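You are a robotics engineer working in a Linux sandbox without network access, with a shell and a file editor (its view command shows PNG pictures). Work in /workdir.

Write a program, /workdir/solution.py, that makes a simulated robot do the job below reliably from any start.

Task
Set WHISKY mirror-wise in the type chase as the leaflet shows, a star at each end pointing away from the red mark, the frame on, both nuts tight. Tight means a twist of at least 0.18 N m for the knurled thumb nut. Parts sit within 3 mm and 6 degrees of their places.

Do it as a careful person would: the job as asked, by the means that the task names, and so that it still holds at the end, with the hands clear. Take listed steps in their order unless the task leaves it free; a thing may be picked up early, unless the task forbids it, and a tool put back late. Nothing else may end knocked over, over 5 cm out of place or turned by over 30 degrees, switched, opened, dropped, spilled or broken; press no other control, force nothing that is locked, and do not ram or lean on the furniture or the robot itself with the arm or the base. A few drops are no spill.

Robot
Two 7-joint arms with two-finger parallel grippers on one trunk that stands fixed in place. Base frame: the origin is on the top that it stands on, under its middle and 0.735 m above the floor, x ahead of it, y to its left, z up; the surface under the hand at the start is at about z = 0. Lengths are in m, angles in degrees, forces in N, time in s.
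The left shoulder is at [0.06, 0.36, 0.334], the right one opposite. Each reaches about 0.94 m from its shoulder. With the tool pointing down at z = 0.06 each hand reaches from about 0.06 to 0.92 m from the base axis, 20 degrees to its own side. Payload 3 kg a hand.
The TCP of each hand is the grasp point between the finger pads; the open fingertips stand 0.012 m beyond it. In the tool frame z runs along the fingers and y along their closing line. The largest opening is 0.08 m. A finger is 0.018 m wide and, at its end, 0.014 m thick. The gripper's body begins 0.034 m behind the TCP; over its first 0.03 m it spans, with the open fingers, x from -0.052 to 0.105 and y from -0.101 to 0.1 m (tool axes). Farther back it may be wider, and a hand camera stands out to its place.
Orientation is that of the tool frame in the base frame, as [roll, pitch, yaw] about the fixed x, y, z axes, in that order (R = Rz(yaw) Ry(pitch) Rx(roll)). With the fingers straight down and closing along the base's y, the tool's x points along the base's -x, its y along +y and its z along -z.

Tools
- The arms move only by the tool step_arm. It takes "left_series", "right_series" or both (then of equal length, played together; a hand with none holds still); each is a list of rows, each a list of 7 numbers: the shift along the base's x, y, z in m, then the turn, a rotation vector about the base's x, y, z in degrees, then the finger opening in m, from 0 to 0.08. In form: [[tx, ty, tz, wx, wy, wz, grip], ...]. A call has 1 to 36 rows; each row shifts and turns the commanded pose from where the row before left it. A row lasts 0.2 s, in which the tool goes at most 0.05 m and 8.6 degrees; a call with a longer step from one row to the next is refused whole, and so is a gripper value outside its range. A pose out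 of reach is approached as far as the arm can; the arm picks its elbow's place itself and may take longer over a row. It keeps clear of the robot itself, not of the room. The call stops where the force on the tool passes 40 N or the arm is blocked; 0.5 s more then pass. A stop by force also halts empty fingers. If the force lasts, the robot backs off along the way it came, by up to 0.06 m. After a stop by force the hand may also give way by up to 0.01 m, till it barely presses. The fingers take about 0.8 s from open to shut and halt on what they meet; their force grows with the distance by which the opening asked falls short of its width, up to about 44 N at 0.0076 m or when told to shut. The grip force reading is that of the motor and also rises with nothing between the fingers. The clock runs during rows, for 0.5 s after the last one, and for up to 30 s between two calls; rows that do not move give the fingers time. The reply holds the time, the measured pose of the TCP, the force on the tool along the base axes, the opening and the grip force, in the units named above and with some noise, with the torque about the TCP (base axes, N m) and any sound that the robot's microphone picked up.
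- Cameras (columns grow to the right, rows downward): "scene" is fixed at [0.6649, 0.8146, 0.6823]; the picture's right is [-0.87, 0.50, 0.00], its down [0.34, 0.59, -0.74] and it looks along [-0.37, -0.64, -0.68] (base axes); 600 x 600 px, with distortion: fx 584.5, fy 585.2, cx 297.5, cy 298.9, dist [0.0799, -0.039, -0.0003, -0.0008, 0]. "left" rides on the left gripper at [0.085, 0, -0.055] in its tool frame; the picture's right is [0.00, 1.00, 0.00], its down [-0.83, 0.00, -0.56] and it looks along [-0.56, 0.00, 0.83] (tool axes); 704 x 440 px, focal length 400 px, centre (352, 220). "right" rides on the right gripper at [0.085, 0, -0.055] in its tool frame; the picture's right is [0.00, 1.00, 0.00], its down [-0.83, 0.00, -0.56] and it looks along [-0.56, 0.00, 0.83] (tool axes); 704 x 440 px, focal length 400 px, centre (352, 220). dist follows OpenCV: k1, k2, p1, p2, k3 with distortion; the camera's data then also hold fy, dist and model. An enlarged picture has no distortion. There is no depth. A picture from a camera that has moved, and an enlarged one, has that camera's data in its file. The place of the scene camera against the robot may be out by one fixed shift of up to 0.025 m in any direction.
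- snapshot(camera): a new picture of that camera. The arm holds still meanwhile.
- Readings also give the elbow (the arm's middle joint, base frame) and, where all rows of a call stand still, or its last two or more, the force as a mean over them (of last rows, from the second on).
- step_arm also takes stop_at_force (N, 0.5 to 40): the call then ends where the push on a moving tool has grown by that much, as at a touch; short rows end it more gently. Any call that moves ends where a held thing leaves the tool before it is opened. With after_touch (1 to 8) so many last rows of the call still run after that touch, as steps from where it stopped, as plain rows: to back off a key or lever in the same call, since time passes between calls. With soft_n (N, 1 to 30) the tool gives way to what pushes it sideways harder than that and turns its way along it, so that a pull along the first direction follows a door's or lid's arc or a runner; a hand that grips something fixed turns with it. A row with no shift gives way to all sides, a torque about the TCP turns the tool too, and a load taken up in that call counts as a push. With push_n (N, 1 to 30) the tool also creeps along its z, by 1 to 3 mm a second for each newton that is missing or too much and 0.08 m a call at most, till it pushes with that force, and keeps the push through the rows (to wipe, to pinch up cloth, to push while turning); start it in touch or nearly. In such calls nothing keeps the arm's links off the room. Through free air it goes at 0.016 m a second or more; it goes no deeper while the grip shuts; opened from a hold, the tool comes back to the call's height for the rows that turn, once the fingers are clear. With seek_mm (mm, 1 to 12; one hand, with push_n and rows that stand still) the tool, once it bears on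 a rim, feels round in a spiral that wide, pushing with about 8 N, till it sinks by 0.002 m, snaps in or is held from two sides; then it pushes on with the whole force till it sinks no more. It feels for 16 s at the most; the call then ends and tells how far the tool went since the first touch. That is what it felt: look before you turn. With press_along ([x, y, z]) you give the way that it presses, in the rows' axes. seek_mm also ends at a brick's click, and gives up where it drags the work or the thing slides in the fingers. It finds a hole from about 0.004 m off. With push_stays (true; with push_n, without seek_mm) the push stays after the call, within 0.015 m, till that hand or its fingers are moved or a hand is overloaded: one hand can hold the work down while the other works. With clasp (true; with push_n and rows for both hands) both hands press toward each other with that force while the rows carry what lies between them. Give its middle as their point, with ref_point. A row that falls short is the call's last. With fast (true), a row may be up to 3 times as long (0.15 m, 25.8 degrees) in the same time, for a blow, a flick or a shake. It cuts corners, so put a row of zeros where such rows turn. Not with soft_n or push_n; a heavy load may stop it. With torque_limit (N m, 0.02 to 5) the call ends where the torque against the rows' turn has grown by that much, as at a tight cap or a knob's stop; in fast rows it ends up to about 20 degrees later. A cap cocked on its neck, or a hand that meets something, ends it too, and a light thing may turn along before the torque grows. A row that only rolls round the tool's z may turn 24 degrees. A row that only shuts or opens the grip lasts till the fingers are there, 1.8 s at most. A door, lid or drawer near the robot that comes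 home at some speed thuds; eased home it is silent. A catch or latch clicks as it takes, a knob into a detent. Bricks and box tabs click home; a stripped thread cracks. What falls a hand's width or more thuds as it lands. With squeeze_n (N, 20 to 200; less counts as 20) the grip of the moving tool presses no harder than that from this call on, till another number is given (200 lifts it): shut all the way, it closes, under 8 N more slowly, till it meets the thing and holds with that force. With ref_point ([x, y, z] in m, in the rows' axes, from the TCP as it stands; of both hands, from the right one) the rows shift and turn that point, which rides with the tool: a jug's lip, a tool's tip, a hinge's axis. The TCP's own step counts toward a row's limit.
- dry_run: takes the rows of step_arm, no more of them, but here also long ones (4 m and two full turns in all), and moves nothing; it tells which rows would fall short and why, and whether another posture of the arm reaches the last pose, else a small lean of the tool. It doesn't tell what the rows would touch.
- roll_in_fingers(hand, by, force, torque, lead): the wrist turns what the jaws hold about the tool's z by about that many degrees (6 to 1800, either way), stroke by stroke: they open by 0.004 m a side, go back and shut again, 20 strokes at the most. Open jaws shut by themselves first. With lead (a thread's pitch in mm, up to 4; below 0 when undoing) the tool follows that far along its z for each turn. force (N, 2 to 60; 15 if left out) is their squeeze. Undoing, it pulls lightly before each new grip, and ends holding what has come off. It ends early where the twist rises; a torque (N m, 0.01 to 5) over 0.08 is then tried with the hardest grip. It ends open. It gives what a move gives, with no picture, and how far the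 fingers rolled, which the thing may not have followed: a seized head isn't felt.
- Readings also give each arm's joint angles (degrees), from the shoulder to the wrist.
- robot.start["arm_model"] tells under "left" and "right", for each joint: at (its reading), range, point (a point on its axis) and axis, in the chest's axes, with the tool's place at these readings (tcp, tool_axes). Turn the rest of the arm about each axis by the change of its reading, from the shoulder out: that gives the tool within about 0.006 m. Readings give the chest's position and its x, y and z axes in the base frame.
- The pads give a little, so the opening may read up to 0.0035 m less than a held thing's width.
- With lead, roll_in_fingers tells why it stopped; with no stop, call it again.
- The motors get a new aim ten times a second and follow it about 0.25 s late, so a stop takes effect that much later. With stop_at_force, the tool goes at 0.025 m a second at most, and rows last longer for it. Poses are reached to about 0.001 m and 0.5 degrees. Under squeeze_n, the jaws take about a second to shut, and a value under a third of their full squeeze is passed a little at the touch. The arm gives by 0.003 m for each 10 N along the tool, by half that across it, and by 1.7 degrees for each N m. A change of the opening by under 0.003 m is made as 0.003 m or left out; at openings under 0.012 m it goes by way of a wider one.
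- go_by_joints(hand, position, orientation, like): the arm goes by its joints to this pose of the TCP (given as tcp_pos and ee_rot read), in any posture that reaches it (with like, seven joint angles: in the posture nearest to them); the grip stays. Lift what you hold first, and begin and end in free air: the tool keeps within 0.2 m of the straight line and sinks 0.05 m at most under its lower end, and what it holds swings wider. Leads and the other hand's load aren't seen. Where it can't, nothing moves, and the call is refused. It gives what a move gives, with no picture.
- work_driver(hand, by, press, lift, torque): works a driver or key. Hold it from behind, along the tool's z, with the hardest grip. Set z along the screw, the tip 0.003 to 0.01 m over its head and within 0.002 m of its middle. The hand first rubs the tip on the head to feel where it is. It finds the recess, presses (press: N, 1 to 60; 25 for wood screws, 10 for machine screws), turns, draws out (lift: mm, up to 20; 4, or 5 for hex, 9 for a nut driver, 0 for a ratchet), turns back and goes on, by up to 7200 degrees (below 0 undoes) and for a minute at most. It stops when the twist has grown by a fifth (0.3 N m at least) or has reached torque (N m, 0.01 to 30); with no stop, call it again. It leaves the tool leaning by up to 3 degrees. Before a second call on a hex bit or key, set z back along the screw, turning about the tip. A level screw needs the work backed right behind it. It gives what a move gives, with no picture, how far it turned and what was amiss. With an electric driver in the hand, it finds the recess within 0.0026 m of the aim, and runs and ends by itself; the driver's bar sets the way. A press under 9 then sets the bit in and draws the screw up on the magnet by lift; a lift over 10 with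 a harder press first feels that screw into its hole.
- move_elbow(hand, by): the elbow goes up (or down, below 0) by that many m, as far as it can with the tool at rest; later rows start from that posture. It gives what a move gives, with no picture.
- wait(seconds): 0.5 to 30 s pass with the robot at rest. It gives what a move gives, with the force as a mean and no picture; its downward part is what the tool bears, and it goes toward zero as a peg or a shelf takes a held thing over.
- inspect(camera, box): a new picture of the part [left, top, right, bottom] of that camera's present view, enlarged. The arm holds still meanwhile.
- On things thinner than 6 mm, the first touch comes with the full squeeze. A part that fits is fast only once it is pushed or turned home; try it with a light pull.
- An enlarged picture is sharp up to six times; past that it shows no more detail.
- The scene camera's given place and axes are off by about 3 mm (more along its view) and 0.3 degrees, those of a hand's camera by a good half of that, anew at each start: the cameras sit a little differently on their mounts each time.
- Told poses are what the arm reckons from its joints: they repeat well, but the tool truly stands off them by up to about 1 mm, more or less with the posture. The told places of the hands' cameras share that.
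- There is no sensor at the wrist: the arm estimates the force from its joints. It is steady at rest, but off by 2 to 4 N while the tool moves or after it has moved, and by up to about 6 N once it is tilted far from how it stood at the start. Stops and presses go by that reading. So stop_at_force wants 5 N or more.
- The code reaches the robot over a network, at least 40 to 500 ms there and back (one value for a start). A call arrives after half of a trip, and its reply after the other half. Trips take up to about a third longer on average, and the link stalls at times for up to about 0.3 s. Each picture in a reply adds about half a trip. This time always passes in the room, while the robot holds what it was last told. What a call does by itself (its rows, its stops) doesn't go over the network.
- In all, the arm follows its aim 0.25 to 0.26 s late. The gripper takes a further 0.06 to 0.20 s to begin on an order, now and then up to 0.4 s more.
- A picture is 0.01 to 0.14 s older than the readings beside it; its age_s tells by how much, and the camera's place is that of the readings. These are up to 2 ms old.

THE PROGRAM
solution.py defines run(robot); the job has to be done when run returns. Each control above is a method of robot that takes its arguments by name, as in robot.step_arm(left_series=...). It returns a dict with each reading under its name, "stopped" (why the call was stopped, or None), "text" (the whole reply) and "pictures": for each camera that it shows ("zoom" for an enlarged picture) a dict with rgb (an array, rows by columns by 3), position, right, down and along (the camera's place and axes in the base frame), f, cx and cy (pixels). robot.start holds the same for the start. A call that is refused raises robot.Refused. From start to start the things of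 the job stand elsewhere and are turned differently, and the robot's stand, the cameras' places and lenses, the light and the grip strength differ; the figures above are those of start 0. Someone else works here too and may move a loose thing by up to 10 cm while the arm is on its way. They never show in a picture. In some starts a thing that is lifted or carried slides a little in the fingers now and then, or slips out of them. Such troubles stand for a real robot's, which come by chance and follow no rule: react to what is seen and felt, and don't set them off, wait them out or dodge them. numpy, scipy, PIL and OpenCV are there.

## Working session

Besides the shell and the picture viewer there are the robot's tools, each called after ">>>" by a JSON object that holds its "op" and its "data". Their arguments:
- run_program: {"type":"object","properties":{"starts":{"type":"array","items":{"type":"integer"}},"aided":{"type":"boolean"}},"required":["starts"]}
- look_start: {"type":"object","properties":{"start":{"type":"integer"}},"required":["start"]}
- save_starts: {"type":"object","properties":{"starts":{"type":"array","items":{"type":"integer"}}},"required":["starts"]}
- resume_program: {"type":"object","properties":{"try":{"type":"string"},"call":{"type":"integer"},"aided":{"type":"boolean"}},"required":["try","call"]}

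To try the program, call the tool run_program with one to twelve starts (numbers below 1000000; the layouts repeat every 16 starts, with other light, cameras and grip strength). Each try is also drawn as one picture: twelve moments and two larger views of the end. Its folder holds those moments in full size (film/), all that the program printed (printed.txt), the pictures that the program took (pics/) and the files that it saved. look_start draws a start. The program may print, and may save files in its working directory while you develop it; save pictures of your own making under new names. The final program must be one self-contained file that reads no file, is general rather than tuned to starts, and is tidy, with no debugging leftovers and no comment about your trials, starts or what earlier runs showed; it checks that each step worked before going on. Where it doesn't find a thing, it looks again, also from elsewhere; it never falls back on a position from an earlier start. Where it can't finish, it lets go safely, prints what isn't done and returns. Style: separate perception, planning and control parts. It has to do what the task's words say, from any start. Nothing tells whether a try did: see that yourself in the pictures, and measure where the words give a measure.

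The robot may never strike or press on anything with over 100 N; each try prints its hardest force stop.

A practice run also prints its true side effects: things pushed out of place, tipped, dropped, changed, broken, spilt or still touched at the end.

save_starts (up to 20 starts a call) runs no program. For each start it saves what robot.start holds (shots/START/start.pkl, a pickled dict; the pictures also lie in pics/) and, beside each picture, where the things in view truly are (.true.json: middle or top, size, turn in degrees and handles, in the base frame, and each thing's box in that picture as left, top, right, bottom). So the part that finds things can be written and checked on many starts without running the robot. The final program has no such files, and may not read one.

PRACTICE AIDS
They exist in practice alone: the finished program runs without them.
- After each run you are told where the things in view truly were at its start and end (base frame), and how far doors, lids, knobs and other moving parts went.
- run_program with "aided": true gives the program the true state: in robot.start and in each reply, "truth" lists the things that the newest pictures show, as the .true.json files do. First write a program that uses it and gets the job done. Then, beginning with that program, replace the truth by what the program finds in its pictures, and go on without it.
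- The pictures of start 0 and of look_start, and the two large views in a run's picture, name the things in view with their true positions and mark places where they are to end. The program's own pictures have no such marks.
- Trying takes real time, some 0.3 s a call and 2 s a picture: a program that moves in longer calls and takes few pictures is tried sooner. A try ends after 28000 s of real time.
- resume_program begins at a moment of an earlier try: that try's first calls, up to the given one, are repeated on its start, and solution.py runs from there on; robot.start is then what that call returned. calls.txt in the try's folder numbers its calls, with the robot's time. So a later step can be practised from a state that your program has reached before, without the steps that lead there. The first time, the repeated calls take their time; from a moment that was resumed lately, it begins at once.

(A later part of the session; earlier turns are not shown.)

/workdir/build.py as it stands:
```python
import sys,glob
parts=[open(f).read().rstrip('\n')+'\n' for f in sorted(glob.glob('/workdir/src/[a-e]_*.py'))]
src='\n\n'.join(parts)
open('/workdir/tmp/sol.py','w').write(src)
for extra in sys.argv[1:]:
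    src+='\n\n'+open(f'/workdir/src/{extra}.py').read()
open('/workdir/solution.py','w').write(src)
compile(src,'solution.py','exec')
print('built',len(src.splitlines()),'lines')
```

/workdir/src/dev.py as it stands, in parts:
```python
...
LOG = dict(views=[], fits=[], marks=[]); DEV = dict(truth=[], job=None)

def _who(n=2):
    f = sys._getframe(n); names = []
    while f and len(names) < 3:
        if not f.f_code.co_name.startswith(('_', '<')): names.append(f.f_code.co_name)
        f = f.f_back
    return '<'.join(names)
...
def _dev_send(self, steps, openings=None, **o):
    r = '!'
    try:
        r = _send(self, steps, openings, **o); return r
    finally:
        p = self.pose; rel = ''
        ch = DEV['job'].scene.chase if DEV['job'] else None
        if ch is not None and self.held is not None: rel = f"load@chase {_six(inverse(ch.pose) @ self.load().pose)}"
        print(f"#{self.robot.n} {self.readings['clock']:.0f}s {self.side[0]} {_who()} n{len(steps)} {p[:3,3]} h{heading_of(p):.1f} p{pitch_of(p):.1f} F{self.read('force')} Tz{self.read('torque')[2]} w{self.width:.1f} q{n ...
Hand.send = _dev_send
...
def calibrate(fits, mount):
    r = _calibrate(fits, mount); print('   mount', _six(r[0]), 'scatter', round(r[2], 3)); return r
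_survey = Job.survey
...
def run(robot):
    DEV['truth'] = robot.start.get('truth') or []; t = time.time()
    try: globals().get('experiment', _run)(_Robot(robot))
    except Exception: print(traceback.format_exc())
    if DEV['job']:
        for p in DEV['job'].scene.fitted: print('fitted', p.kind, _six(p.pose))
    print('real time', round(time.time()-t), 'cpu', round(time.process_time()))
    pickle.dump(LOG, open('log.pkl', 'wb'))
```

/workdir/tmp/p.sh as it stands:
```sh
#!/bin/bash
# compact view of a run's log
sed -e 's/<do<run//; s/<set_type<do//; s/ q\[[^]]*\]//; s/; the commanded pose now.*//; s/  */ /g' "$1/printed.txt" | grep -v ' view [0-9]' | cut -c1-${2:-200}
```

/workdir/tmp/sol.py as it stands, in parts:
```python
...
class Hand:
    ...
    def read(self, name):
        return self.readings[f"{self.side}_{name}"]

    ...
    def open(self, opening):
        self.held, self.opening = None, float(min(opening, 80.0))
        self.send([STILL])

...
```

>>> {"op": "run_program", "data": {"starts": [16,17,18,19,20,21,22,23], "aided": true}}

```text
start 16: the program ran to its end; ended at 16 s after 23 calls; force stops 0; side effects: none; picture: runs/015_start16/film.png
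truly, at the start (base frame, m): steel type chase middle [0.4, 0.236, 0.022], turned -135.0 degrees; brass star type middle [0.216, 0.296, 0.019], turned -71.0 degrees; brass letter y type middle [0.117, 0.186, 0.019], turned 133.0 degrees; brass letter k type middle [0.464, 0.443, 0.019], turned 121.0 degrees; brass letter s type middle [0.276, 0.395, 0.019], turned -97.0 degrees; brass letter i type middle [0.388, 0.353, 0.019], turned -64.0 degrees; brass letter h type middle [0.256, 0.22, 0.019], turned 142.0 degrees; brass letter w type middle [0.305, 0.305, 0.019], turned -180.0 degrees; brass star type middle [0.423, 0.412, 0.019], turned -149.0 degrees; orange clamp frame middle [0.493, 0.205, 0.018], turned -135.0 degrees; knurled thumb nut middle [0.314, 0.041, 0.007], turned -155.0 degrees; knurled thumb nut middle [0.209, 0.161, 0.007], turned 80.0 degrees; strap stamp leaflet middle [0.595, 0.035, 0.133], turned -142.0 degrees; frame rest middle [0.493, 0.205, 0.007], turned -135.0 degrees
truly, at the end (base frame, m): steel type chase middle [0.4, 0.236, 0.022], turned -135.0 degrees; brass star type middle [0.216, 0.296, 0.019], turned -71.0 degrees; brass letter y type middle [0.117, 0.186, 0.019], turned 133.0 degrees; brass letter k type middle [0.464, 0.443, 0.019], turned 121.0 degrees; brass letter s type middle [0.276, 0.395, 0.019], turned -97.0 degrees; brass letter i type middle [0.388, 0.353, 0.019], turned -64.0 degrees; brass letter h type middle [0.256, 0.22, 0.019], turned 142.0 degrees; brass letter w type middle [0.305, 0.305, 0.019], turned -180.0 degrees; brass star type middle [0.423, 0.412, 0.019], turned -149.0 degrees; orange clamp frame middle [0.493, 0.205, 0.018], turned -135.0 degrees; knurled thumb nut middle [0.314, 0.041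, 0.007], turned -155.0 degrees; knurled thumb nut middle [0.209, 0.161, 0.007], turned 80.0 degrees; strap stamp leaflet middle [0.595, 0.035, 0.133], turned -142.0 degrees; frame rest middle [0.493, 0.205, 0.007], turned -135.0 degrees
#2 4s r follow<travel<park n14 [ 358.9 -220.7  479.6] h24.9 p0.1 F[0.4, 0.2, 0.2] Tz-0.22 w80.0 q[33, -41, -6, 134, -4, 87, 4]  
#4 7s l follow<travel<experiment n15 [288.  122.3 356.9] h-45.0 p34.1 F[0.0, -0.7, -1.1] Tz0.04 w80.0 q[40, -17, 6, 131, 1, 100, 0]  
#8 view 0 look_sharply<experiment<run f799
#10 10s l follow<travel<experiment n8 [408.9 241.5 357.5] h-45.0 p34.1 F[-1.0, -1.1, -0.5] Tz0.04 w80.0 q[30, -12, -4, 126, -12, 98, -17]  
#14 view 1 look_sharply<experiment<run f799
#16 13s l follow<travel<experiment n8 [527.6 361.9 356.3] h-45.1 p34.0 F[-1.3, -1.7, -1.4] Tz0.07 w80.0 q[21, 2, -13, 112, -19, 95, -34]  
#20 view 2 look_sharply<experiment<run f799
#22 16s l follow<travel<experiment n8 [440.2 209.7 395.3] h-44.9 p0.0 F[-0.3, -0.9, -0.1] Tz-0.04 w80.0 q[30, -27, -8, 136, -4, 70, -20]  
#23 view 3 look<experiment<run f400
real time 14 cpu 1

start 17: the program ran to its end; ended at 22 s after 23 calls; force stops 0; side effects: none; picture: runs/015_start17/film.png
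truly, at the start (base frame, m): steel type chase middle [0.466, 0.295, 0.022], turned -135.0 degrees; brass star type middle [0.276, 0.34, 0.019], turned -99.0 degrees; brass letter y type middle [0.29, 0.236, 0.019], turned -129.0 degrees; brass letter k type middle [0.66, 0.487, 0.019], turned -132.0 degrees; brass letter s type middle [0.381, 0.332, 0.019], turned 126.0 degrees; brass letter i type middle [0.485, 0.523, 0.019], turned 15.0 degrees; brass letter h type middle [0.285, 0.177, 0.019], turned -56.0 degrees; brass letter w type middle [0.405, 0.398, 0.019], turned -29.0 degrees; brass star type middle [0.5, 0.438, 0.019], turned 162.0 degrees; orange clamp frame middle [0.604, 0.271, 0.018], turned -136.0 degrees; knurled thumb nut middle [0.352, 0.174, 0.007], turned -46.0 degrees; knurled thumb nut middle [0.356, 0.109, 0.007], turned -162.0 degrees; strap stamp leaflet middle [0.701, 0.123, 0.133], turned -131.0 degrees; small carton of rivets middle [0.543, -0.179, 0.025], turned -131.0 degrees; small carton of burrs middle [0.488, -0.234, 0.033], turned -136.0 degrees; frame rest middle [0.604, 0.271, 0.007], turned -136.0 degrees
truly, at the end (base frame, m): steel type chase middle [0.466, 0.295, 0.022], turned -135.0 degrees; brass star type middle [0.276, 0.34, 0.019], turned -99.0 degrees; brass letter y type middle [0.29, 0.236, 0.019], turned -129.0 degrees; brass letter k type middle [0.66, 0.487, 0.019], turned -132.0 degrees; brass letter s type middle [0.381, 0.332, 0.019], turned 126.0 degrees; brass letter i type middle [0.485, 0.523, 0.019], turned 15.0 degrees; brass letter h type middle [0.285, 0.177, 0.019], turned -56.0 degrees; brass letter w type middle [0.405, 0.398, 0.019], turned -29.0 degrees; brass star type middle [0.5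, 0.438, 0.019], turned 162.0 degrees; orange clamp frame middle [0.604, 0.271, 0.018], turned -136.0 degrees; knurled thumb nut middle [0.352, 0.174, 0.007], turned -46.0 degrees; knurled thumb nut middle [0.356, 0.109, 0.007], turned -162.0 degrees; strap stamp leaflet middle [0.701, 0.123, 0.133], turned -131.0 degrees; frame rest middle [0.604, 0.271, 0.007], turned -136.0 degrees
#2 4s r follow<travel<park n13 [ 359.3 -220.2  479.3] h24.8 p-0.2 F[-2.0, -1.1, -1.0] Tz0.01 w79.9 q[31, -41, -4, 135, -3, 86, 3]  
#4 8s l follow<travel<experiment n15 [288.1 122.1 356.8] h-44.8 p33.9 F[2.5, -1.5, -1.7] Tz0.01 w79.9 q[39, -17, 6, 131, 2, 100, 0]  
#8 view 0 look_sharply<experiment<run f799
#10 12s l follow<travel<experiment n8 [408.1 241.9 357.2] h-45.3 p34.2 F[1.4, 0.3, -0.5] Tz0.04 w79.9 q[30, -12, -4, 126, -12, 98, -18]  
#14 view 1 look_sharply<experiment<run f799
#16 17s l follow<travel<experiment n8 [528.3 361.5 356. ] h-44.7 p33.8 F[2.4, -0.6, 0.6] Tz0.03 w79.9 q[21, 2, -13, 112, -19, 94, -33]  
#20 view 2 look_sharply<experiment<run f799
#22 21s l follow<travel<experiment n8 [439.7 210.3 395.4] h-45.1 p0.0 F[-1.0, -0.3, 0.0] Tz-0.09 w79.9 q[30, -27, -7, 136, -4, 70, -20]  
#23 view 3 look<experiment<run f400
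real time 19 cpu 1

start 18: the program ran to its end; ended at 24 s after 23 calls; force stops 0; side effects: none; picture: runs/015_start18/film.png
truly, at the start (base frame, m): steel type chase middle [0.395, 0.224, 0.022], turned -135.0 degrees; brass star type middle [0.333, 0.262, 0.019], turned -145.0 degrees; brass letter y type middle [0.192, 0.146, 0.019], turned 129.0 degrees; brass letter k type middle [0.405, 0.38, 0.019], turned -121.0 degrees; brass letter s type middle [0.271, 0.205, 0.019], turned -42.0 degrees; brass letter i type middle [0.34, 0.356, 0.019], turned 105.0 degrees; brass letter h type middle [0.187, 0.287, 0.019], turned -78.0 degrees; brass letter w type middle [0.269, 0.288, 0.019], turned -41.0 degrees; brass star type middle [0.521, 0.442, 0.019], turned -47.0 degrees; orange clamp frame middle [0.505, 0.155, 0.018], turned -128.0 degrees; knurled thumb nut middle [0.318, 0.007, 0.007], turned 13.0 degrees; knurled thumb nut middle [0.35, 0.043, 0.007], turned 134.0 degrees; strap stamp leaflet middle [0.634, 0.035, 0.133], turned -132.0 degrees; frame rest middle [0.505, 0.155, 0.007], turned -128.0 degrees; small carton of rivets middle [0.472, -0.249, 0.025], turned -131.0 degrees
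truly, at the end (base frame, m): steel type chase middle [0.395, 0.224, 0.022], turned -135.0 degrees; brass star type middle [0.333, 0.262, 0.019], turned -145.0 degrees; brass letter y type middle [0.192, 0.146, 0.019], turned 129.0 degrees; brass letter k type middle [0.405, 0.38, 0.019], turned -121.0 degrees; brass letter s type middle [0.271, 0.205, 0.019], turned -42.0 degrees; brass letter i type middle [0.34, 0.356, 0.019], turned 105.0 degrees; brass letter h type middle [0.187, 0.287, 0.019], turned -78.0 degrees; brass letter w type middle [0.269, 0.288, 0.019], turned -41.0 degrees; brass star type middle [0.521, 0.442, 0.019], turned -47.0 degrees; orange clamp frame middle [0.505, 0.155, 0.018], turned -128.0 degrees; knurled thumb nut middle [0.318, 0.007, 0.007], turned 13.0 degrees; knurled thumb nut middle [0.35, 0.043, 0.007], turned 134.0 degrees; frame rest middle [0.505, 0.155, 0.007], turned -128.0 degrees; strap stamp leaflet middle [0.634, 0.035, 0.133], turned -132.0 degrees
#2 4s r follow<travel<park n15 [ 358.8 -220.5  479.8] h24.8 p0.1 F[-0.3, -0.4, 0.0] Tz-0.18 w80.0 q[30, -41, -3, 134, -2, 87, 2]  
#4 8s l follow<travel<experiment n16 [287.7 121.9 356.8] h-44.8 p34.1 F[0.8, -0.1, -0.3] Tz0.01 w80.0 q[12, -20, 31, 131, 6, 100, -7]  
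#8 view 0 look_sharply<experiment<run f799
#10 13s l follow<travel<experiment n8 [408.2 242.1 356.3] h-45.2 p34.0 F[0.1, -0.8, -0.3] Tz-0.05 w80.0 q[3, -13, 21, 127, -8, 97, -22]  
#14 view 1 look_sharply<experiment<run f799
#16 18s l follow<travel<experiment n8 [528.7 361.7 356.9] h-45.2 p34.0 F[-0.5, -0.4, 1.5] Tz0.04 w80.0 q[-4, 2, 13, 112, -20, 95, -33]  
#20 view 2 look_sharply<experiment<run f799
#22 23s l follow<travel<experiment n8 [439.6 209.8 395.6] h-44.8 p-0.1 F[0.5, 0.0, 0.2] Tz-0.02 w80.0 q[2, -28, 17, 136, 9, 71, -31]  
#23 view 3 look<experiment<run f400
real time 20 cpu 1

start 19: the program ran to its end; ended at 18 s after 23 calls; force stops 0; side effects: none; picture: runs/015_start19/film.png
truly, at the start (base frame, m): steel type chase middle [0.423, 0.307, 0.022], turned -130.0 degrees; brass star type middle [0.321, 0.325, 0.019], turned 4.0 degrees; brass letter y type middle [0.228, 0.418, 0.019], turned -82.0 degrees; brass letter k type middle [0.585, 0.524, 0.019], turned 146.0 degrees; brass letter s type middle [0.395, 0.402, 0.019], turned 66.0 degrees; brass letter i type middle [0.457, 0.476, 0.019], turned -123.0 degrees; brass letter h type middle [0.328, 0.078, 0.019], turned -61.0 degrees; brass letter w type middle [0.398, 0.483, 0.019], turned 51.0 degrees; brass star type middle [0.526, 0.556, 0.019], turned 90.0 degrees; orange clamp frame middle [0.602, 0.298, 0.018], turned -118.0 degrees; knurled thumb nut middle [0.477, 0.168, 0.007], turned 47.0 degrees; knurled thumb nut middle [0.385, 0.044, 0.007], turned -171.0 degrees; strap stamp leaflet middle [0.705, 0.103, 0.133], turned -137.0 degrees; frame rest middle [0.602, 0.298, 0.007], turned -118.0 degrees; small carton of rivets middle [0.543, -0.178,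 0.025], turned -131.0 degrees; small carton of burrs middle [0.488, -0.234, 0.033], turned -136.0 degrees
truly, at the end (base frame, m): steel type chase middle [0.423, 0.307, 0.022], turned -130.0 degrees; brass star type middle [0.321, 0.325, 0.019], turned 4.0 degrees; brass letter y type middle [0.228, 0.418, 0.019], turned -82.0 degrees; brass letter k type middle [0.585, 0.524, 0.019], turned 146.0 degrees; brass letter s type middle [0.395, 0.402, 0.019], turned 66.0 degrees; brass letter i type middle [0.457, 0.476, 0.019], turned -123.0 degrees; brass letter h type middle [0.328, 0.078, 0.019], turned -61.0 degrees; brass letter w type middle [0.398, 0.483, 0.019], turned 51.0 degrees; brass star type middle [0.526, 0.556, 0.019], turned 90.0 degrees; orange clamp frame middle [0.602, 0.298, 0.018], turned -118.0 degrees; knurled thumb nut middle [0.477, 0.168, 0.007], turned 47.0 degrees; knurled thumb nut middle [0.385, 0.044, 0.007], turned -171.0 degrees; strap stamp leaflet middle [0.705, 0.103, 0.133], turned -137.0 degrees; frame rest middle [0.602, 0.298, 0.007], turned -118.0 degrees
#2 4s r follow<travel<park n15 [ 359.3 -220.9  479.9] h24.9 p0.0 F[-0.8, 0.0, -1.9] Tz0.28 w80.1 q[33, -41, -5, 134, -3, 87, 4]  
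#4 8s l follow<travel<experiment n17 [288.3 122.4 356.6] h-45.0 p34.1 F[-0.2, 0.1, -0.1] Tz-0.15 w80.1 q[7, -21, 35, 131, 7, 100, -9]  
#8 view 0 look_sharply<experiment<run f799
#10 11s l follow<travel<experiment n8 [408.  242.1 357.3] h-45.0 p34.1 F[0.3, 0.0, 0.7] Tz-0.01 w80.1 q[-1, -13, 25, 126, -8, 97, -22]  
#14 view 1 look_sharply<experiment<run f799
#16 15s l follow<travel<experiment n8 [528.1 361.9 357. ] h-44.9 p34.1 F[-0.2, 1.1, -0.4] Tz-0.08 w80.1 q[-8, 2, 17, 112, -20, 95, -33]  
#20 view 2 look_sharply<experiment<run f799
#22 18s l follow<travel<experiment n8 [439.8 210.1 394.7] h-44.9 p-0.1 F[-0.9, 0.5, -0.3] Tz-0.1 w80.1 q[-1, -29, 20, 136, 10, 71, -32]  
#23 view 3 look<experiment<run f400
real time 14 cpu 1

start 20: the program ran to its end; ended at 18 s after 23 calls; force stops 0; side effects: none; picture: runs/015_start20/film.png
truly, at the start (base frame, m): steel type chase middle [0.423, 0.261, 0.022], turned -138.0 degrees; brass star type middle [0.269, 0.26, 0.019], turned 14.0 degrees; brass letter y type middle [0.189, 0.287, 0.019], turned 105.0 degrees; brass letter k type middle [0.445, 0.406, 0.019], turned 171.0 degrees; brass letter s type middle [0.253, 0.407, 0.019], turned 65.0 degrees; brass letter i type middle [0.229, 0.363, 0.019], turned -24.0 degrees; brass letter h type middle [0.118, 0.206, 0.019], turned -152.0 degrees; brass letter w type middle [0.37, 0.435, 0.019], turned 45.0 degrees; brass star type middle [0.327, 0.529, 0.019], turned -173.0 degrees; orange clamp frame middle [0.497, 0.177, 0.018], turned -139.0 degrees; knurled thumb nut middle [0.356, 0.071, 0.007], turned 9.0 degrees; knurled thumb nut middle [0.226, 0.169, 0.007], turned 22.0 degrees; strap stamp leaflet middle [0.602, 0.008, 0.133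], turned -137.0 degrees; frame rest middle [0.497, 0.177, 0.007], turned -139.0 degrees
truly, at the end (base frame, m): steel type chase middle [0.423, 0.261, 0.022], turned -138.0 degrees; brass star type middle [0.269, 0.26, 0.019], turned 14.0 degrees; brass letter y type middle [0.189, 0.287, 0.019], turned 105.0 degrees; brass letter k type middle [0.445, 0.406, 0.019], turned 171.0 degrees; brass letter s type middle [0.253, 0.407, 0.019], turned 65.0 degrees; brass letter i type middle [0.229, 0.363, 0.019], turned -24.0 degrees; brass letter h type middle [0.118, 0.206, 0.019], turned -152.0 degrees; brass letter w type middle [0.37, 0.435, 0.019], turned 45.0 degrees; brass star type middle [0.327, 0.529, 0.019], turned -173.0 degrees; orange clamp frame middle [0.497, 0.177, 0.018], turned -139.0 degrees; knurled thumb nut middle [0.356, 0.071, 0.007], turned 9.0 degrees; knurled thumb nut middle [0.226, 0.169, 0.007], turned 22.0 degrees; frame rest middle [0.497, 0.177, 0.007], turned -139.0 degrees; strap stamp leaflet middle [0.602, 0.008, 0.133], turned -137.0 degrees
#2 3s r follow<travel<park n13 [ 359.1 -221.2  479.4] h25.0 p0.2 F[0.1, 0.1, 0.1] Tz-0.07 w80.1 q[31, -41, -4, 134, -3, 87, 3]  
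#4 8s l follow<travel<experiment n17 [288.  122.  356.8] h-45.1 p34.1 F[0.6, 1.7, 0.2] Tz0.19 w80.1 q[6, -21, 37, 131, 8, 101, -10]  
#8 view 0 look_sharply<experiment<run f799
#10 11s l follow<travel<experiment n8 [408.6 241.2 357.2] h-45.0 p34.1 F[-1.4, -0.6, -0.8] Tz-0.07 w80.1 q[-3, -13, 26, 126, -7, 97, -23]  
#14 view 1 look_sharply<experiment<run f799
#16 14s l follow<travel<experiment n8 [528.1 363.2 356.2] h-44.9 p33.7 F[-0.1, 0.0, -1.0] Tz0.1 w80.1 q[-10, 2, 19, 112, -20, 94, -33]  
#20 view 2 look_sharply<experiment<run f799
#22 18s l follow<travel<experiment n8 [439.6 209.4 395.3] h-44.9 p0.2 F[1.0, 1.6, -0.9] Tz-0.03 w80.1 q[-3, -29, 21, 136, 10, 72, -32]  
#23 view 3 look<experiment<run f400
real time 16 cpu 1

start 21: the program ran to its end; ended at 18 s after 23 calls; force stops 0; side effects: none; picture: runs/015_start21/film.png
truly, at the start (base frame, m): steel type chase middle [0.394, 0.231, 0.022], turned -129.0 degrees; brass star type middle [0.21, 0.196, 0.019], turned -165.0 degrees; brass letter y type middle [0.231, 0.1, 0.019], turned 129.0 degrees; brass letter s type middle [0.312, 0.3, 0.019], turned -69.0 degrees; brass letter i type middle [0.475, 0.397, 0.019], turned -139.0 degrees; brass letter h type middle [0.108, 0.216, 0.019], turned 81.0 degrees; brass letter w type middle [0.355, 0.329, 0.019], turned 87.0 degrees; brass star type middle [0.272, 0.406, 0.019], turned 30.0 degrees; orange clamp frame middle [0.559, 0.231, 0.018], turned -130.0 degrees; knurled thumb nut middle [0.375, 0.081, 0.007], turned 133.0 degrees; knurled thumb nut middle [0.356, 0.027, 0.007], turned -39.0 degrees; strap stamp leaflet middle [0.631, 0.032, 0.133], turned -130.0 degrees; frame rest middle [0.559, 0.231, 0.007], turned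 -130.0 degrees; small carton of rivets middle [0.472, -0.249, 0.025], turned -131.0 degrees
truly, at the end (base frame, m): steel type chase middle [0.394, 0.231, 0.022], turned -129.0 degrees; brass star type middle [0.21, 0.196, 0.019], turned -165.0 degrees; brass letter y type middle [0.231, 0.1, 0.019], turned 129.0 degrees; brass letter s type middle [0.312, 0.3, 0.019], turned -69.0 degrees; brass letter i type middle [0.475, 0.397, 0.019], turned -139.0 degrees; brass letter h type middle [0.108, 0.216, 0.019], turned 81.0 degrees; brass letter w type middle [0.355, 0.329, 0.019], turned 87.0 degrees; brass star type middle [0.272, 0.406, 0.019], turned 30.0 degrees; orange clamp frame middle [0.559, 0.231, 0.018], turned -130.0 degrees; knurled thumb nut middle [0.375, 0.081, 0.007], turned 133.0 degrees; knurled thumb nut middle [0.356, 0.027, 0.007], turned -39.0 degrees; strap stamp leaflet middle [0.631, 0.032, 0.133], turned -130.0 degrees; frame rest middle [0.559, 0.231, 0.007], turned -130.0 degrees
#2 4s r follow<travel<park n15 [ 358.5 -220.6  479.5] h24.8 p0.0 F[-1.7, 0.6, -0.5] Tz-0.14 w79.9 q[24, -41, 1, 134, 1, 87, 0]  
#4 8s l follow<travel<experiment n16 [287.9 122.3 357.1] h-44.8 p33.9 F[0.4, 0.6, -0.1] Tz0.23 w79.9 q[-2, -24, 43, 131, 10, 101, -12]  
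#8 view 0 look_sharply<experiment<run f799
#10 11s l follow<travel<experiment n8 [408.  241.8 356.7] h-45.3 p34.0 F[-0.6, 1.3, 0.1] Tz0.11 w79.9 q[-11, -14, 33, 127, -6, 96, -25]  
#14 view 1 look_sharply<experiment<run f799
#16 14s l follow<travel<experiment n8 [528.8 362.1 357.1] h-44.8 p33.9 F[-0.5, 0.8, -0.2] Tz0.16 w79.9 q[-17, 2, 26, 111, -20, 95, -33]  
#20 view 2 look_sharply<experiment<run f799
#22 18s l follow<travel<experiment n8 [440.2 209.4 395. ] h-45.0 p0.4 F[-0.5, 1.1, -1.7] Tz0.12 w79.9 q[-10, -30, 27, 136, 13, 72, -35]  
#23 view 3 look<experiment<run f400
real time 14 cpu 1

start 22: the program ran to its end; ended at 16 s after 23 calls; force stops 0; side effects: none; picture: runs/015_start22/film.png
truly, at the start (base frame, m): steel type chase middle [0.457, 0.282, 0.022], turned -138.0 degrees; brass star type middle [0.305, 0.339, 0.019], turned 31.0 degrees; brass letter y type middle [0.3, 0.264, 0.019], turned 141.0 degrees; brass letter k type middle [0.625, 0.471, 0.019], turned 145.0 degrees; brass letter s type middle [0.359, 0.316, 0.019], turned -166.0 degrees; brass letter i type middle [0.367, 0.428, 0.019], turned -67.0 degrees; brass letter h type middle [0.295, 0.183, 0.019], turned 139.0 degrees; brass letter w type middle [0.289, 0.405, 0.019], turned 75.0 degrees; brass star type middle [0.429, 0.517, 0.019], turned 117.0 degrees; orange clamp frame middle [0.592, 0.281, 0.018], turned -135.0 degrees; knurled thumb nut middle [0.451, 0.148, 0.007], turned 136.0 degrees; knurled thumb nut middle [0.332, 0.081, 0.007], turned 119.0 degrees; strap stamp leaflet middle [0.637, 0.097, 0.133], turned -133.0 degrees; frame rest middle [0.592, 0.281, 0.007], turned -135.0 degrees; small carton of rivets middle [0.543, -0.178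, 0.025], turned -131.0 degrees
truly, at the end (base frame, m): steel type chase middle [0.457, 0.282, 0.022], turned -138.0 degrees; brass star type middle [0.305, 0.339, 0.019], turned 31.0 degrees; brass letter y type middle [0.3, 0.264, 0.019], turned 141.0 degrees; brass letter k type middle [0.625, 0.471, 0.019], turned 145.0 degrees; brass letter s type middle [0.359, 0.316, 0.019], turned -166.0 degrees; brass letter i type middle [0.367, 0.428, 0.019], turned -67.0 degrees; brass letter h type middle [0.295, 0.183, 0.019], turned 139.0 degrees; brass letter w type middle [0.289, 0.405, 0.019], turned 75.0 degrees; brass star type middle [0.429, 0.517, 0.019], turned 117.0 degrees; orange clamp frame middle [0.592, 0.281, 0.018], turned -135.0 degrees; knurled thumb nut middle [0.451, 0.148, 0.007], turned 136.0 degrees; knurled thumb nut middle [0.332, 0.081, 0.007], turned 119.0 degrees; strap stamp leaflet middle [0.637, 0.097, 0.133], turned -133.0 degrees; frame rest middle [0.592, 0.281, 0.007], turned -135.0 degrees
#2 4s r follow<travel<park n15 [ 359.1 -220.9  479.8] h25.0 p0.1 F[0.3, -0.4, 0.0] Tz-0.09 w80.1 q[32, -41, -5, 134, -3, 87, 4]  
#4 8s l follow<travel<experiment n17 [288.6 121.8 357.2] h-45.1 p34.0 F[-1.8, 1.0, 2.0] Tz0.12 w80.1 q[5, -21, 37, 131, 8, 101, -10]  
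#8 view 0 look_sharply<experiment<run f799
#10 10s l follow<travel<experiment n8 [407.7 241.9 357.2] h-45.1 p34.0 F[0.3, 0.7, 1.1] Tz0.28 w80.1 q[-4, -14, 27, 127, -7, 97, -23]  
#14 view 1 look_sharply<experiment<run f799
#16 13s l follow<travel<experiment n8 [528.  361.8 356. ] h-44.7 p34.1 F[-1.7, 1.9, 2.0] Tz0.28 w80.1 q[-11, 2, 20, 112, -20, 95, -32]  
#20 view 2 look_sharply<experiment<run f799
#22 16s l follow<travel<experiment n8 [440.1 210.  394.6] h-45.1 p0.2 F[-1.1, -1.0, -1.0] Tz0.28 w80.1 q[-4, -29, 22, 136, 11, 72, -33]  
#23 view 3 look<experiment<run f400
real time 15 cpu 1

start 23: the program ran to its end; ended at 15 s after 23 calls; force stops 0; side effects: none; picture: runs/015_start23/film.png
truly, at the start (base frame, m): steel type chase middle [0.484, 0.301, 0.022], turned -133.0 degrees; brass star type middle [0.307, 0.194, 0.019], turned -88.0 degrees; brass letter y type middle [0.199, 0.315, 0.019], turned 43.0 degrees; brass letter k type middle [0.468, 0.549, 0.019], turned 112.0 degrees; brass letter s type middle [0.342, 0.351, 0.019], turned 10.0 degrees; brass letter i type middle [0.41, 0.4, 0.019], turned 67.0 degrees; brass letter h type middle [0.228, 0.211, 0.019], turned -133.0 degrees; brass letter w type middle [0.371, 0.437, 0.019], turned -61.0 degrees; brass star type middle [0.434, 0.444, 0.019], turned 98.0 degrees; orange clamp frame middle [0.573, 0.246, 0.018], turned -139.0 degrees; knurled thumb nut middle [0.44, 0.046, 0.007], turned 154.0 degrees; knurled thumb nut middle [0.372, 0.118, 0.007], turned -29.0 degrees; strap stamp leaflet middle [0.671, 0.076, 0.133], turned -132.0 degrees; frame rest middle [0.573, 0.246, 0.007], turned -139.0 degrees; small carton of burrs middle [0.488, -0.234, 0.033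], turned -136.0 degrees
truly, at the end (base frame, m): steel type chase middle [0.484, 0.301, 0.022], turned -133.0 degrees; brass star type middle [0.307, 0.194, 0.019], turned -88.0 degrees; brass letter y type middle [0.199, 0.315, 0.019], turned 43.0 degrees; brass letter k type middle [0.468, 0.549, 0.019], turned 112.0 degrees; brass letter s type middle [0.342, 0.351, 0.019], turned 10.0 degrees; brass letter i type middle [0.41, 0.4, 0.019], turned 67.0 degrees; brass letter h type middle [0.228, 0.211, 0.019], turned -133.0 degrees; brass letter w type middle [0.371, 0.437, 0.019], turned -61.0 degrees; brass star type middle [0.434, 0.444, 0.019], turned 98.0 degrees; orange clamp frame middle [0.573, 0.246, 0.018], turned -139.0 degrees; knurled thumb nut middle [0.44, 0.046, 0.007], turned 154.0 degrees; knurled thumb nut middle [0.372, 0.118, 0.007], turned -29.0 degrees; strap stamp leaflet middle [0.671, 0.076, 0.133], turned -132.0 degrees; frame rest middle [0.573, 0.246, 0.007], turned -139.0 degrees
#2 4s r follow<travel<park n15 [ 359.6 -221.   479.9] h24.8 p0.1 F[0.2, 0.3, 0.0] Tz-0.06 w80.1 q[26, -41, -1, 134, -1, 87, 1]  
#4 7s l follow<travel<experiment n14 [288.4 121.6 356.6] h-45.1 p34.2 F[-1.1, 1.0, -0.6] Tz0.07 w80.1 q[13, -19, 30, 131, 6, 100, -7]  
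#8 view 0 look_sharply<experiment<run f799
#10 10s l follow<travel<experiment n8 [408.  241.6 356.8] h-45.0 p33.8 F[-1.4, 0.6, -0.5] Tz-0.03 w80.1 q[4, -13, 20, 127, -8, 97, -21]  
#14 view 1 look_sharply<experiment<run f799
#16 13s l follow<travel<experiment n8 [527.9 362.6 356.6] h-44.9 p33.8 F[-1.3, 0.4, -1.9] Tz0.2 w80.1 q[-3, 2, 12, 112, -20, 95, -33]  
#20 view 2 look_sharply<experiment<run f799
#22 15s l follow<travel<experiment n8 [440.3 209.6 395.1] h-44.8 p0.3 F[0.3, 0.8, -2.1] Tz-0.12 w80.1 q[3, -28, 16, 136, 8, 71, -30]  
#23 view 3 look<experiment<run f400
real time 13 cpu 1
```

```bash
cd /workdir && python3 - <<'EOF'
s=open('src/dev.py').read()
s=s.replace("def _who(n=2):","""import builtins
_LINES = []
def _log(*a): _LINES.append(' '.join(map(str, a)))
def print(*a):
    _log('PRINT', *a); builtins.print(*a)
def _who(n=2):""")
head,tail=s.split("def _who(n=2):")
tail=tail.replace("print(f\"#","_log(f\"#").replace("print(f\"   ","_log(f\"   ").replace("print('   mount'","_log('   mount'").replace("print('fitted'","_log('fitted'").replace("print('real time'","_log('real time'")
tail=tail.replace("    pickle.dump(LOG","    open('log.txt', 'w').write('\\n'.join(_LINES)+'\\n')\n    pickle.dump(LOG")
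open('src/dev.py','w').write(head+"def _who(n=2):"+tail)
EOF
sed -i 's#"$1/printed.txt"#"$1/log.txt"#' tmp/p.sh; python3 build.py dev x1; grep -n "print\|_log" src/dev.py | cut -c1-100
```

```text
built 1437 lines
3:np.set_printoptions(precision=2, suppress=True, linewidth=200)
8:def _log(*a): _LINES.append(' '.join(map(str, a)))
9:def print(*a):
10:    _log('PRINT', *a); builtins.print(*a)
51:        _log(f"#{self.robot.n} {self.readings['clock']:.0f}s {self.side[0]} {_who()} n{len(steps)
59:    _log(f"#{self.robot.n} view {v.id} {_who()} f{v.focal:.0f}")
68:        _log(f"   fit{len(LOG['fits'])-1} {part.kind} {who} move {_six(inverse(part.pose) @ r.pos
72:    r = _calibrate(fits, mount); _log('   mount', _six(r[0]), 'scatter', round(r[2], 3)); return 
79:            if p: _log(f"   seen {p.kind} {p.score:.2f} {_six(p.pose)} {_vs_truth(p.kind, p.pose)
88:    except Exception: print(traceback.format_exc())
90:        for p in DEV['job'].scene.fitted: _log('fitted', p.kind, _six(p.pose))
91:    _log('real time', round(time.time()-t), 'cpu', round(time.process_time()))
```

>>> {"op": "run_program", "data": {"starts": [24,25,26,27,28,29,30,31], "aided": true}}

```text
start 24: the program ran to its end; ended at 20 s after 23 calls; force stops 0; side effects: none; picture: runs/016_start24/film.png
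truly, at the start (base frame, m): steel type chase middle [0.331, 0.161, 0.022], turned -136.0 degrees; brass star type middle [0.216, 0.228, 0.019], turned -102.0 degrees; brass letter y type middle [0.12, 0.136, 0.019], turned 54.0 degrees; brass letter k type middle [0.364, 0.319, 0.019], turned -28.0 degrees; brass letter s type middle [0.255, 0.194, 0.019], turned 136.0 degrees; brass letter i type middle [0.405, 0.366, 0.019], turned -121.0 degrees; brass letter h type middle [0.148, -0.072, 0.019], turned -121.0 degrees; brass letter w type middle [0.3, 0.261, 0.019], turned -54.0 degrees; orange clamp frame middle [0.471, 0.103, 0.018], turned -132.0 degrees; knurled thumb nut middle [0.293, -0.03, 0.007], turned -1.0 degrees; knurled thumb nut middle [0.206, -0.101, 0.007], turned -68.0 degrees; strap stamp leaflet middle [0.601, -0.005, 0.133], turned -135.0 degrees; frame rest middle [0.471, 0.103, 0.007], turned -132.0 degrees; small carton of rivets middle [0.401, -0.32, 0.025], turned -131.0 degrees
truly, at the end (base frame, m): steel type chase middle [0.331, 0.161, 0.022], turned -136.0 degrees; brass star type middle [0.216, 0.228, 0.019], turned -102.0 degrees; brass letter y type middle [0.12, 0.136, 0.019], turned 54.0 degrees; brass letter k type middle [0.364, 0.319, 0.019], turned -28.0 degrees; brass letter s type middle [0.255, 0.194, 0.019], turned 136.0 degrees; brass letter i type middle [0.405, 0.366, 0.019], turned -121.0 degrees; brass letter h type middle [0.148, -0.072, 0.019], turned -121.0 degrees; brass letter w type middle [0.3, 0.261, 0.019], turned -54.0 degrees; orange clamp frame middle [0.471, 0.103, 0.018], turned -132.0 degrees; knurled thumb nut middle [0.293, -0.03, 0.007], turned -1.0 degrees; knurled thumb nut middle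 [0.206, -0.101, 0.007], turned -68.0 degrees; frame rest middle [0.471, 0.103, 0.007], turned -132.0 degrees; strap stamp leaflet middle [0.601, -0.005, 0.133], turned -135.0 degrees

start 25: the program ran to its end; ended at 18 s after 23 calls; force stops 0; side effects: none; picture: runs/016_start25/film.png
truly, at the start (base frame, m): steel type chase middle [0.359, 0.189, 0.022], turned -135.0 degrees; brass star type middle [0.124, 0.19, 0.019], turned 150.0 degrees; brass letter y type middle [0.159, 0.226, 0.019], turned 9.0 degrees; brass letter k type middle [0.4, 0.407, 0.019], turned 68.0 degrees; brass letter s type middle [0.252, 0.318, 0.019], turned 73.0 degrees; brass letter i type middle [0.311, 0.395, 0.019], turned -12.0 degrees; brass letter h type middle [0.222, 0.051, 0.019], turned -43.0 degrees; brass letter w type middle [0.282, 0.274, 0.019], turned -25.0 degrees; brass star type middle [0.303, 0.474, 0.019], turned 79.0 degrees; orange clamp frame middle [0.481, 0.171, 0.018], turned -132.0 degrees; knurled thumb nut middle [0.356, 0.064, 0.007], turned -146.0 degrees; knurled thumb nut middle [0.322, -0.053, 0.007], turned 108.0 degrees; strap stamp leaflet middle [0.601, 0.035, 0.133], turned -140.0 degrees; frame rest middle [0.481, 0.171, 0.007], turned -132.0 degrees
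truly, at the end (base frame, m): steel type chase middle [0.359, 0.189, 0.022], turned -135.0 degrees; brass star type middle [0.124, 0.19, 0.019], turned 150.0 degrees; brass letter y type middle [0.159, 0.226, 0.019], turned 9.0 degrees; brass letter k type middle [0.4, 0.407, 0.019], turned 68.0 degrees; brass letter s type middle [0.252, 0.318, 0.019], turned 73.0 degrees; brass letter i type middle [0.311, 0.395, 0.019], turned -12.0 degrees; brass letter h type middle [0.222, 0.051, 0.019], turned -43.0 degrees; brass letter w type middle [0.282, 0.274, 0.019], turned -25.0 degrees; brass star type middle [0.303, 0.474, 0.019], turned 79.0 degrees; orange clamp frame middle [0.481, 0.171, 0.018], turned -132.0 degrees; knurled thumb nut middle [0.356, 0.064, 0.007], turned -146.0 degrees; knurled thumb nut middle [0.322, -0.053, 0.007], turned 108.0 degrees; strap stamp leaflet middle [0.601, 0.035, 0.133], turned -140.0 degrees; frame rest middle [0.481, 0.171, 0.007], turned -132.0 degrees

start 26: the program ran to its end; ended at 23 s after 23 calls; force stops 0; side effects: none; picture: runs/016_start26/film.png
truly, at the start (base frame, m): steel type chase middle [0.414, 0.23, 0.022], turned -133.0 degrees; brass star type middle [0.279, 0.381, 0.019], turned -140.0 degrees; brass letter y type middle [0.273, 0.22, 0.019], turned 42.0 degrees; brass letter k type middle [0.516, 0.378, 0.019], turned -84.0 degrees; brass letter s type middle [0.251, 0.273, 0.019], turned 135.0 degrees; brass letter i type middle [0.353, 0.348, 0.019], turned -125.0 degrees; brass letter h type middle [0.248, 0.071, 0.019], turned -85.0 degrees; brass letter w type middle [0.332, 0.279, 0.019], turned -154.0 degrees; brass star type middle [0.352, 0.405, 0.019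], turned 32.0 degrees; orange clamp frame middle [0.502, 0.18, 0.018], turned -135.0 degrees; knurled thumb nut middle [0.357, 0.058, 0.007], turned 154.0 degrees; knurled thumb nut middle [0.311, -0.018, 0.007], turned 163.0 degrees; strap stamp leaflet middle [0.617, 0.038, 0.133], turned -128.0 degrees; frame rest middle [0.502, 0.18, 0.007], turned -135.0 degrees; small carton of rivets middle [0.472, -0.249, 0.025], turned -131.0 degrees
truly, at the end (base frame, m): steel type chase middle [0.414, 0.23, 0.022], turned -133.0 degrees; brass star type middle [0.279, 0.381, 0.019], turned -140.0 degrees; brass letter y type middle [0.273, 0.22, 0.019], turned 42.0 degrees; brass letter k type middle [0.516, 0.378, 0.019], turned -84.0 degrees; brass letter s type middle [0.251, 0.273, 0.019], turned 135.0 degrees; brass letter i type middle [0.353, 0.348, 0.019], turned -125.0 degrees; brass letter h type middle [0.248, 0.071, 0.019], turned -85.0 degrees; brass letter w type middle [0.332, 0.279, 0.019], turned -154.0 degrees; brass star type middle [0.352, 0.405, 0.019], turned 32.0 degrees; orange clamp frame middle [0.502, 0.18, 0.018], turned -135.0 degrees; knurled thumb nut middle [0.357, 0.058, 0.007], turned 154.0 degrees; knurled thumb nut middle [0.311, -0.018, 0.007], turned 163.0 degrees; strap stamp leaflet middle [0.617, 0.038, 0.133], turned -128.0 degrees; frame rest middle [0.502, 0.18, 0.007], turned -135.0 degrees

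start 27: the program ran to its end; ended at 16 s after 23 calls; force stops 0; side effects: none; picture: runs/016_start27/film.png
truly, at the start (base frame, m): steel type chase middle [0.386, 0.2, 0.022], turned -134.0 degrees; brass star type middle [0.212, 0.212, 0.019], turned 27.0 degrees; brass letter y type middle [0.237, 0.339, 0.019], turned -138.0 degrees; brass letter k type middle [0.394, 0.479, 0.019], turned 102.0 degrees; brass letter s type middle [0.297, 0.284, 0.019], turned 126.0 degrees; brass letter i type middle [0.373, 0.358, 0.019], turned 106.0 degrees; brass letter h type middle [0.21, 0.29, 0.019], turned -29.0 degrees; brass letter w type middle [0.271, 0.378, 0.019], turned -38.0 degrees; brass star type middle [0.338, 0.422, 0.019], turned -171.0 degrees; orange clamp frame middle [0.525, 0.186, 0.018], turned -123.0 degrees; knurled thumb nut middle [0.326, -0.035, 0.007], turned -147.0 degrees; knurled thumb nut middle [0.238, 0.1, 0.007], turned -72.0 degrees; strap stamp leaflet middle [0.608, 0.034, 0.133], turned -135.0 degrees; frame rest middle [0.525, 0.186, 0.007], turned -123.0 degrees; small carton of rivets middle [0.472, -0.249, 0.025], turned -131.0 degrees; small carton of burrs middle [0.417, -0.304, 0.033], turned -136.0 degrees
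truly, at the end (base frame, m): steel type chase middle [0.386, 0.2, 0.022], turned -134.0 degrees; brass star type middle [0.212, 0.212, 0.019], turned 27.0 degrees; brass letter y type middle [0.237, 0.339, 0.019], turned -138.0 degrees; brass letter k type middle [0.394, 0.479, 0.019], turned 102.0 degrees; brass letter s type middle [0.297, 0.284, 0.019], turned 126.0 degrees; brass letter i type middle [0.373, 0.358, 0.019], turned 106.0 degrees; brass letter h type middle [0.21, 0.29, 0.019], turned -29.0 degrees; brass letter w type middle [0.271, 0.378, 0.019], turned -38.0 degrees; brass star type middle [0.338, 0.422, 0.019], turned -171.0 degrees; orange clamp frame middle [0.525, 0.186, 0.018], turned -123.0 degrees; knurled thumb nut middle [0.326, -0.035, 0.007], turned -147.0 degrees; knurled thumb nut middle [0.238, 0.1, 0.007], turned -72.0 degrees; strap stamp leaflet middle [0.608, 0.034, 0.133], turned -135.0 degrees; frame rest middle [0.525, 0.186, 0.007], turned -123.0 degrees

start 28: the program ran to its end; ended at 15 s after 23 calls; force stops 0; side effects: none; picture: runs/016_start28/film.png
truly, at the start (base frame, m): steel type chase middle [0.381, 0.245, 0.022], turned -135.0 degrees; brass star type middle [0.272, 0.289, 0.019], turned 27.0 degrees; brass letter y type middle [0.258, 0.237, 0.019], turned -40.0 degrees; brass letter k type middle [0.539, 0.387, 0.019], turned 114.0 degrees; brass letter s type middle [0.235, 0.324, 0.019], turned -32.0 degrees; brass letter h type middle [0.256, 0.119, 0.019], turned 30.0 degrees; brass letter w type middle [0.343, 0.319, 0.019], turned -159.0 degrees; orange clamp frame middle [0.56, 0.26, 0.018], turned -121.0 degrees; knurled thumb nut middle [0.344, 0.027,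 0.007], turned 150.0 degrees; knurled thumb nut middle [0.174, 0.116, 0.007], turned 176.0 degrees; strap stamp leaflet middle [0.639, 0.075, 0.133], turned -132.0 degrees; frame rest middle [0.56, 0.26, 0.007], turned -121.0 degrees
truly, at the end (base frame, m): steel type chase middle [0.381, 0.245, 0.022], turned -135.0 degrees; brass star type middle [0.272, 0.289, 0.019], turned 27.0 degrees; brass letter y type middle [0.258, 0.237, 0.019], turned -40.0 degrees; brass letter k type middle [0.539, 0.387, 0.019], turned 114.0 degrees; brass letter s type middle [0.235, 0.324, 0.019], turned -32.0 degrees; brass letter i type middle [0.36, 0.372, 0.019], turned -102.0 degrees; brass letter h type middle [0.256, 0.119, 0.019], turned 30.0 degrees; brass letter w type middle [0.343, 0.319, 0.019], turned -159.0 degrees; orange clamp frame middle [0.56, 0.26, 0.018], turned -121.0 degrees; knurled thumb nut middle [0.344, 0.027, 0.007], turned 150.0 degrees; knurled thumb nut middle [0.174, 0.116, 0.007], turned 176.0 degrees; strap stamp leaflet middle [0.639, 0.075, 0.133], turned -132.0 degrees; frame rest middle [0.56, 0.26, 0.007], turned -121.0 degrees

start 29: the program ran to its end; ended at 26 s after 23 calls; force stops 0; side effects: none; picture: runs/016_start29/film.png
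truly, at the start (base frame, m): steel type chase middle [0.359, 0.189, 0.022], turned -135.0 degrees; brass star type middle [0.204, 0.189, 0.019], turned -110.0 degrees; brass letter y type middle [0.186, 0.095, 0.019], turned 88.0 degrees; brass letter k type middle [0.423, 0.413, 0.019], turned -112.0 degrees; brass letter s type middle [0.318, 0.27, 0.019], turned 31.0 degrees; brass letter i type middle [0.235, 0.266, 0.019], turned 47.0 degrees; brass letter h type middle [0.078, 0.161, 0.019], turned -179.0 degrees; brass letter w type middle [0.347, 0.388, 0.019], turned 0.0 degrees; brass star type middle [0.404, 0.35, 0.019], turned -116.0 degrees; orange clamp frame middle [0.492, 0.17, 0.018], turned -133.0 degrees; knurled thumb nut middle [0.339, 0.023, 0.007], turned 137.0 degrees; knurled thumb nut middle [0.229, -0.015, 0.007], turned 102.0 degrees; strap stamp leaflet middle [0.621, 0.004, 0.133], turned -136.0 degrees; frame rest middle [0.492, 0.17, 0.007], turned -133.0 degrees; small carton of rivets middle [0.437, -0.284, 0.025], turned -131.0 degrees
truly, at the end (base frame, m): steel type chase middle [0.359, 0.189, 0.022], turned -135.0 degrees; brass star type middle [0.204, 0.189, 0.019], turned -110.0 degrees; brass letter y type middle [0.186, 0.095, 0.019], turned 88.0 degrees; brass letter k type middle [0.423, 0.413, 0.019], turned -112.0 degrees; brass letter s type middle [0.318, 0.27, 0.019], turned 31.0 degrees; brass letter i type middle [0.235, 0.266, 0.019], turned 47.0 degrees; brass letter h type middle [0.078, 0.161, 0.019], turned -179.0 degrees; brass letter w type middle [0.347, 0.388, 0.019], turned 0.0 degrees; brass star type middle [0.404, 0.35, 0.019], turned -116.0 degrees; orange clamp frame middle [0.492, 0.17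, 0.018], turned -133.0 degrees; knurled thumb nut middle [0.339, 0.023, 0.007], turned 137.0 degrees; knurled thumb nut middle [0.229, -0.015, 0.007], turned 102.0 degrees; frame rest middle [0.492, 0.17, 0.007], turned -133.0 degrees; strap stamp leaflet middle [0.621, 0.004, 0.133], turned -136.0 degrees

start 30: the program ran to its end; ended at 17 s after 23 calls; force stops 0; side effects: none; picture: runs/016_start30/film.png
truly, at the start (base frame, m): steel type chase middle [0.358, 0.187, 0.022], turned -132.0 degrees; brass star type middle [0.189, 0.172, 0.019], turned -109.0 degrees; brass letter y type middle [0.248, 0.2, 0.019], turned -136.0 degrees; brass letter k type middle [0.466, 0.374, 0.019], turned 15.0 degrees; brass letter s type middle [0.186, 0.092, 0.019], turned -28.0 degrees; brass letter i type middle [0.299, 0.278, 0.019], turned 7.0 degrees; brass letter h type middle [0.096, 0.135, 0.019], turned 62.0 degrees; brass letter w type middle [0.236, 0.295, 0.019], turned 109.0 degrees; brass star type middle [0.403, 0.409, 0.019], turned 41.0 degrees; orange clamp frame middle [0.533, 0.19, 0.018], turned -127.0 degrees; knurled thumb nut middle [0.302, -0.051, 0.007], turned -139.0 degrees; knurled thumb nut middle [0.369, -0.034, 0.007], turned 166.0 degrees; strap stamp leaflet middle [0.611, 0.0, 0.133], turned -135.0 degrees; frame rest middle [0.533, 0.19, 0.007], turned -127.0 degrees
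truly, at the end (base frame, m): steel type chase middle [0.358, 0.187, 0.022], turned -132.0 degrees; brass star type middle [0.189, 0.172, 0.019], turned -109.0 degrees; brass letter y type middle [0.248, 0.2, 0.019], turned -136.0 degrees; brass letter k type middle [0.466, 0.374, 0.019], turned 15.0 degrees; brass letter s type middle [0.186, 0.092, 0.019], turned -28.0 degrees; brass letter i type middle [0.299, 0.278, 0.019], turned 7.0 degrees; brass letter h type middle [0.096, 0.135, 0.019], turned 62.0 degrees; brass letter w type middle [0.236, 0.295, 0.019], turned 109.0 degrees; brass star type middle [0.403, 0.409, 0.019], turned 41.0 degrees; orange clamp frame middle [0.533, 0.19, 0.018], turned -127.0 degrees; knurled thumb nut middle [0.302, -0.051, 0.007], turned -139.0 degrees; knurled thumb nut middle [0.369, -0.034, 0.007], turned 166.0 degrees; frame rest middle [0.533, 0.19, 0.007], turned -127.0 degrees; strap stamp leaflet middle [0.611, 0.0, 0.133], turned -135.0 degrees

start 31: the program ran to its end; ended at 21 s after 23 calls; force stops 0; side effects: none; picture: runs/016_start31/film.png
truly, at the start (base frame, m): steel type chase middle [0.413, 0.268, 0.022], turned -137.0 degrees; brass star type middle [0.246, 0.394, 0.019], turned -18.0 degrees; brass letter k type middle [0.428, 0.573, 0.019], turned -162.0 degrees; brass letter s type middle [0.303, 0.301, 0.019], turned -32.0 degrees; brass letter i type middle [0.305, 0.377, 0.019], turned 134.0 degrees; brass letter h type middle [0.234, 0.126, 0.019], turned 7.0 degrees; brass letter w type middle [0.355, 0.355, 0.019], turned 4.0 degrees; brass star type middle [0.344, 0.49, 0.019], turned -21.0 degrees; orange clamp frame middle [0.507, 0.224, 0.018],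 turned -138.0 degrees; knurled thumb nut middle [0.407, 0.079, 0.007], turned -120.0 degrees; knurled thumb nut middle [0.305, 0.095, 0.007], turned 177.0 degrees; strap stamp leaflet middle [0.636, 0.063, 0.133], turned -143.0 degrees; frame rest middle [0.507, 0.224, 0.007], turned -138.0 degrees
truly, at the end (base frame, m): steel type chase middle [0.413, 0.268, 0.022], turned -137.0 degrees; brass star type middle [0.246, 0.394, 0.019], turned -18.0 degrees; brass letter y type middle [0.246, 0.239, 0.019], turned 56.0 degrees; brass letter k type middle [0.428, 0.573, 0.019], turned -162.0 degrees; brass letter s type middle [0.303, 0.301, 0.019], turned -32.0 degrees; brass letter i type middle [0.305, 0.377, 0.019], turned 134.0 degrees; brass letter h type middle [0.234, 0.126, 0.019], turned 7.0 degrees; brass letter w type middle [0.355, 0.355, 0.019], turned 4.0 degrees; brass star type middle [0.344, 0.49, 0.019], turned -21.0 degrees; orange clamp frame middle [0.507, 0.224, 0.018], turned -138.0 degrees; knurled thumb nut middle [0.407, 0.079, 0.007], turned -120.0 degrees; knurled thumb nut middle [0.305, 0.095, 0.007], turned 177.0 degrees; strap stamp leaflet middle [0.636, 0.063, 0.133], turned -143.0 degrees; frame rest middle [0.507, 0.224, 0.007], turned -138.0 degrees
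```

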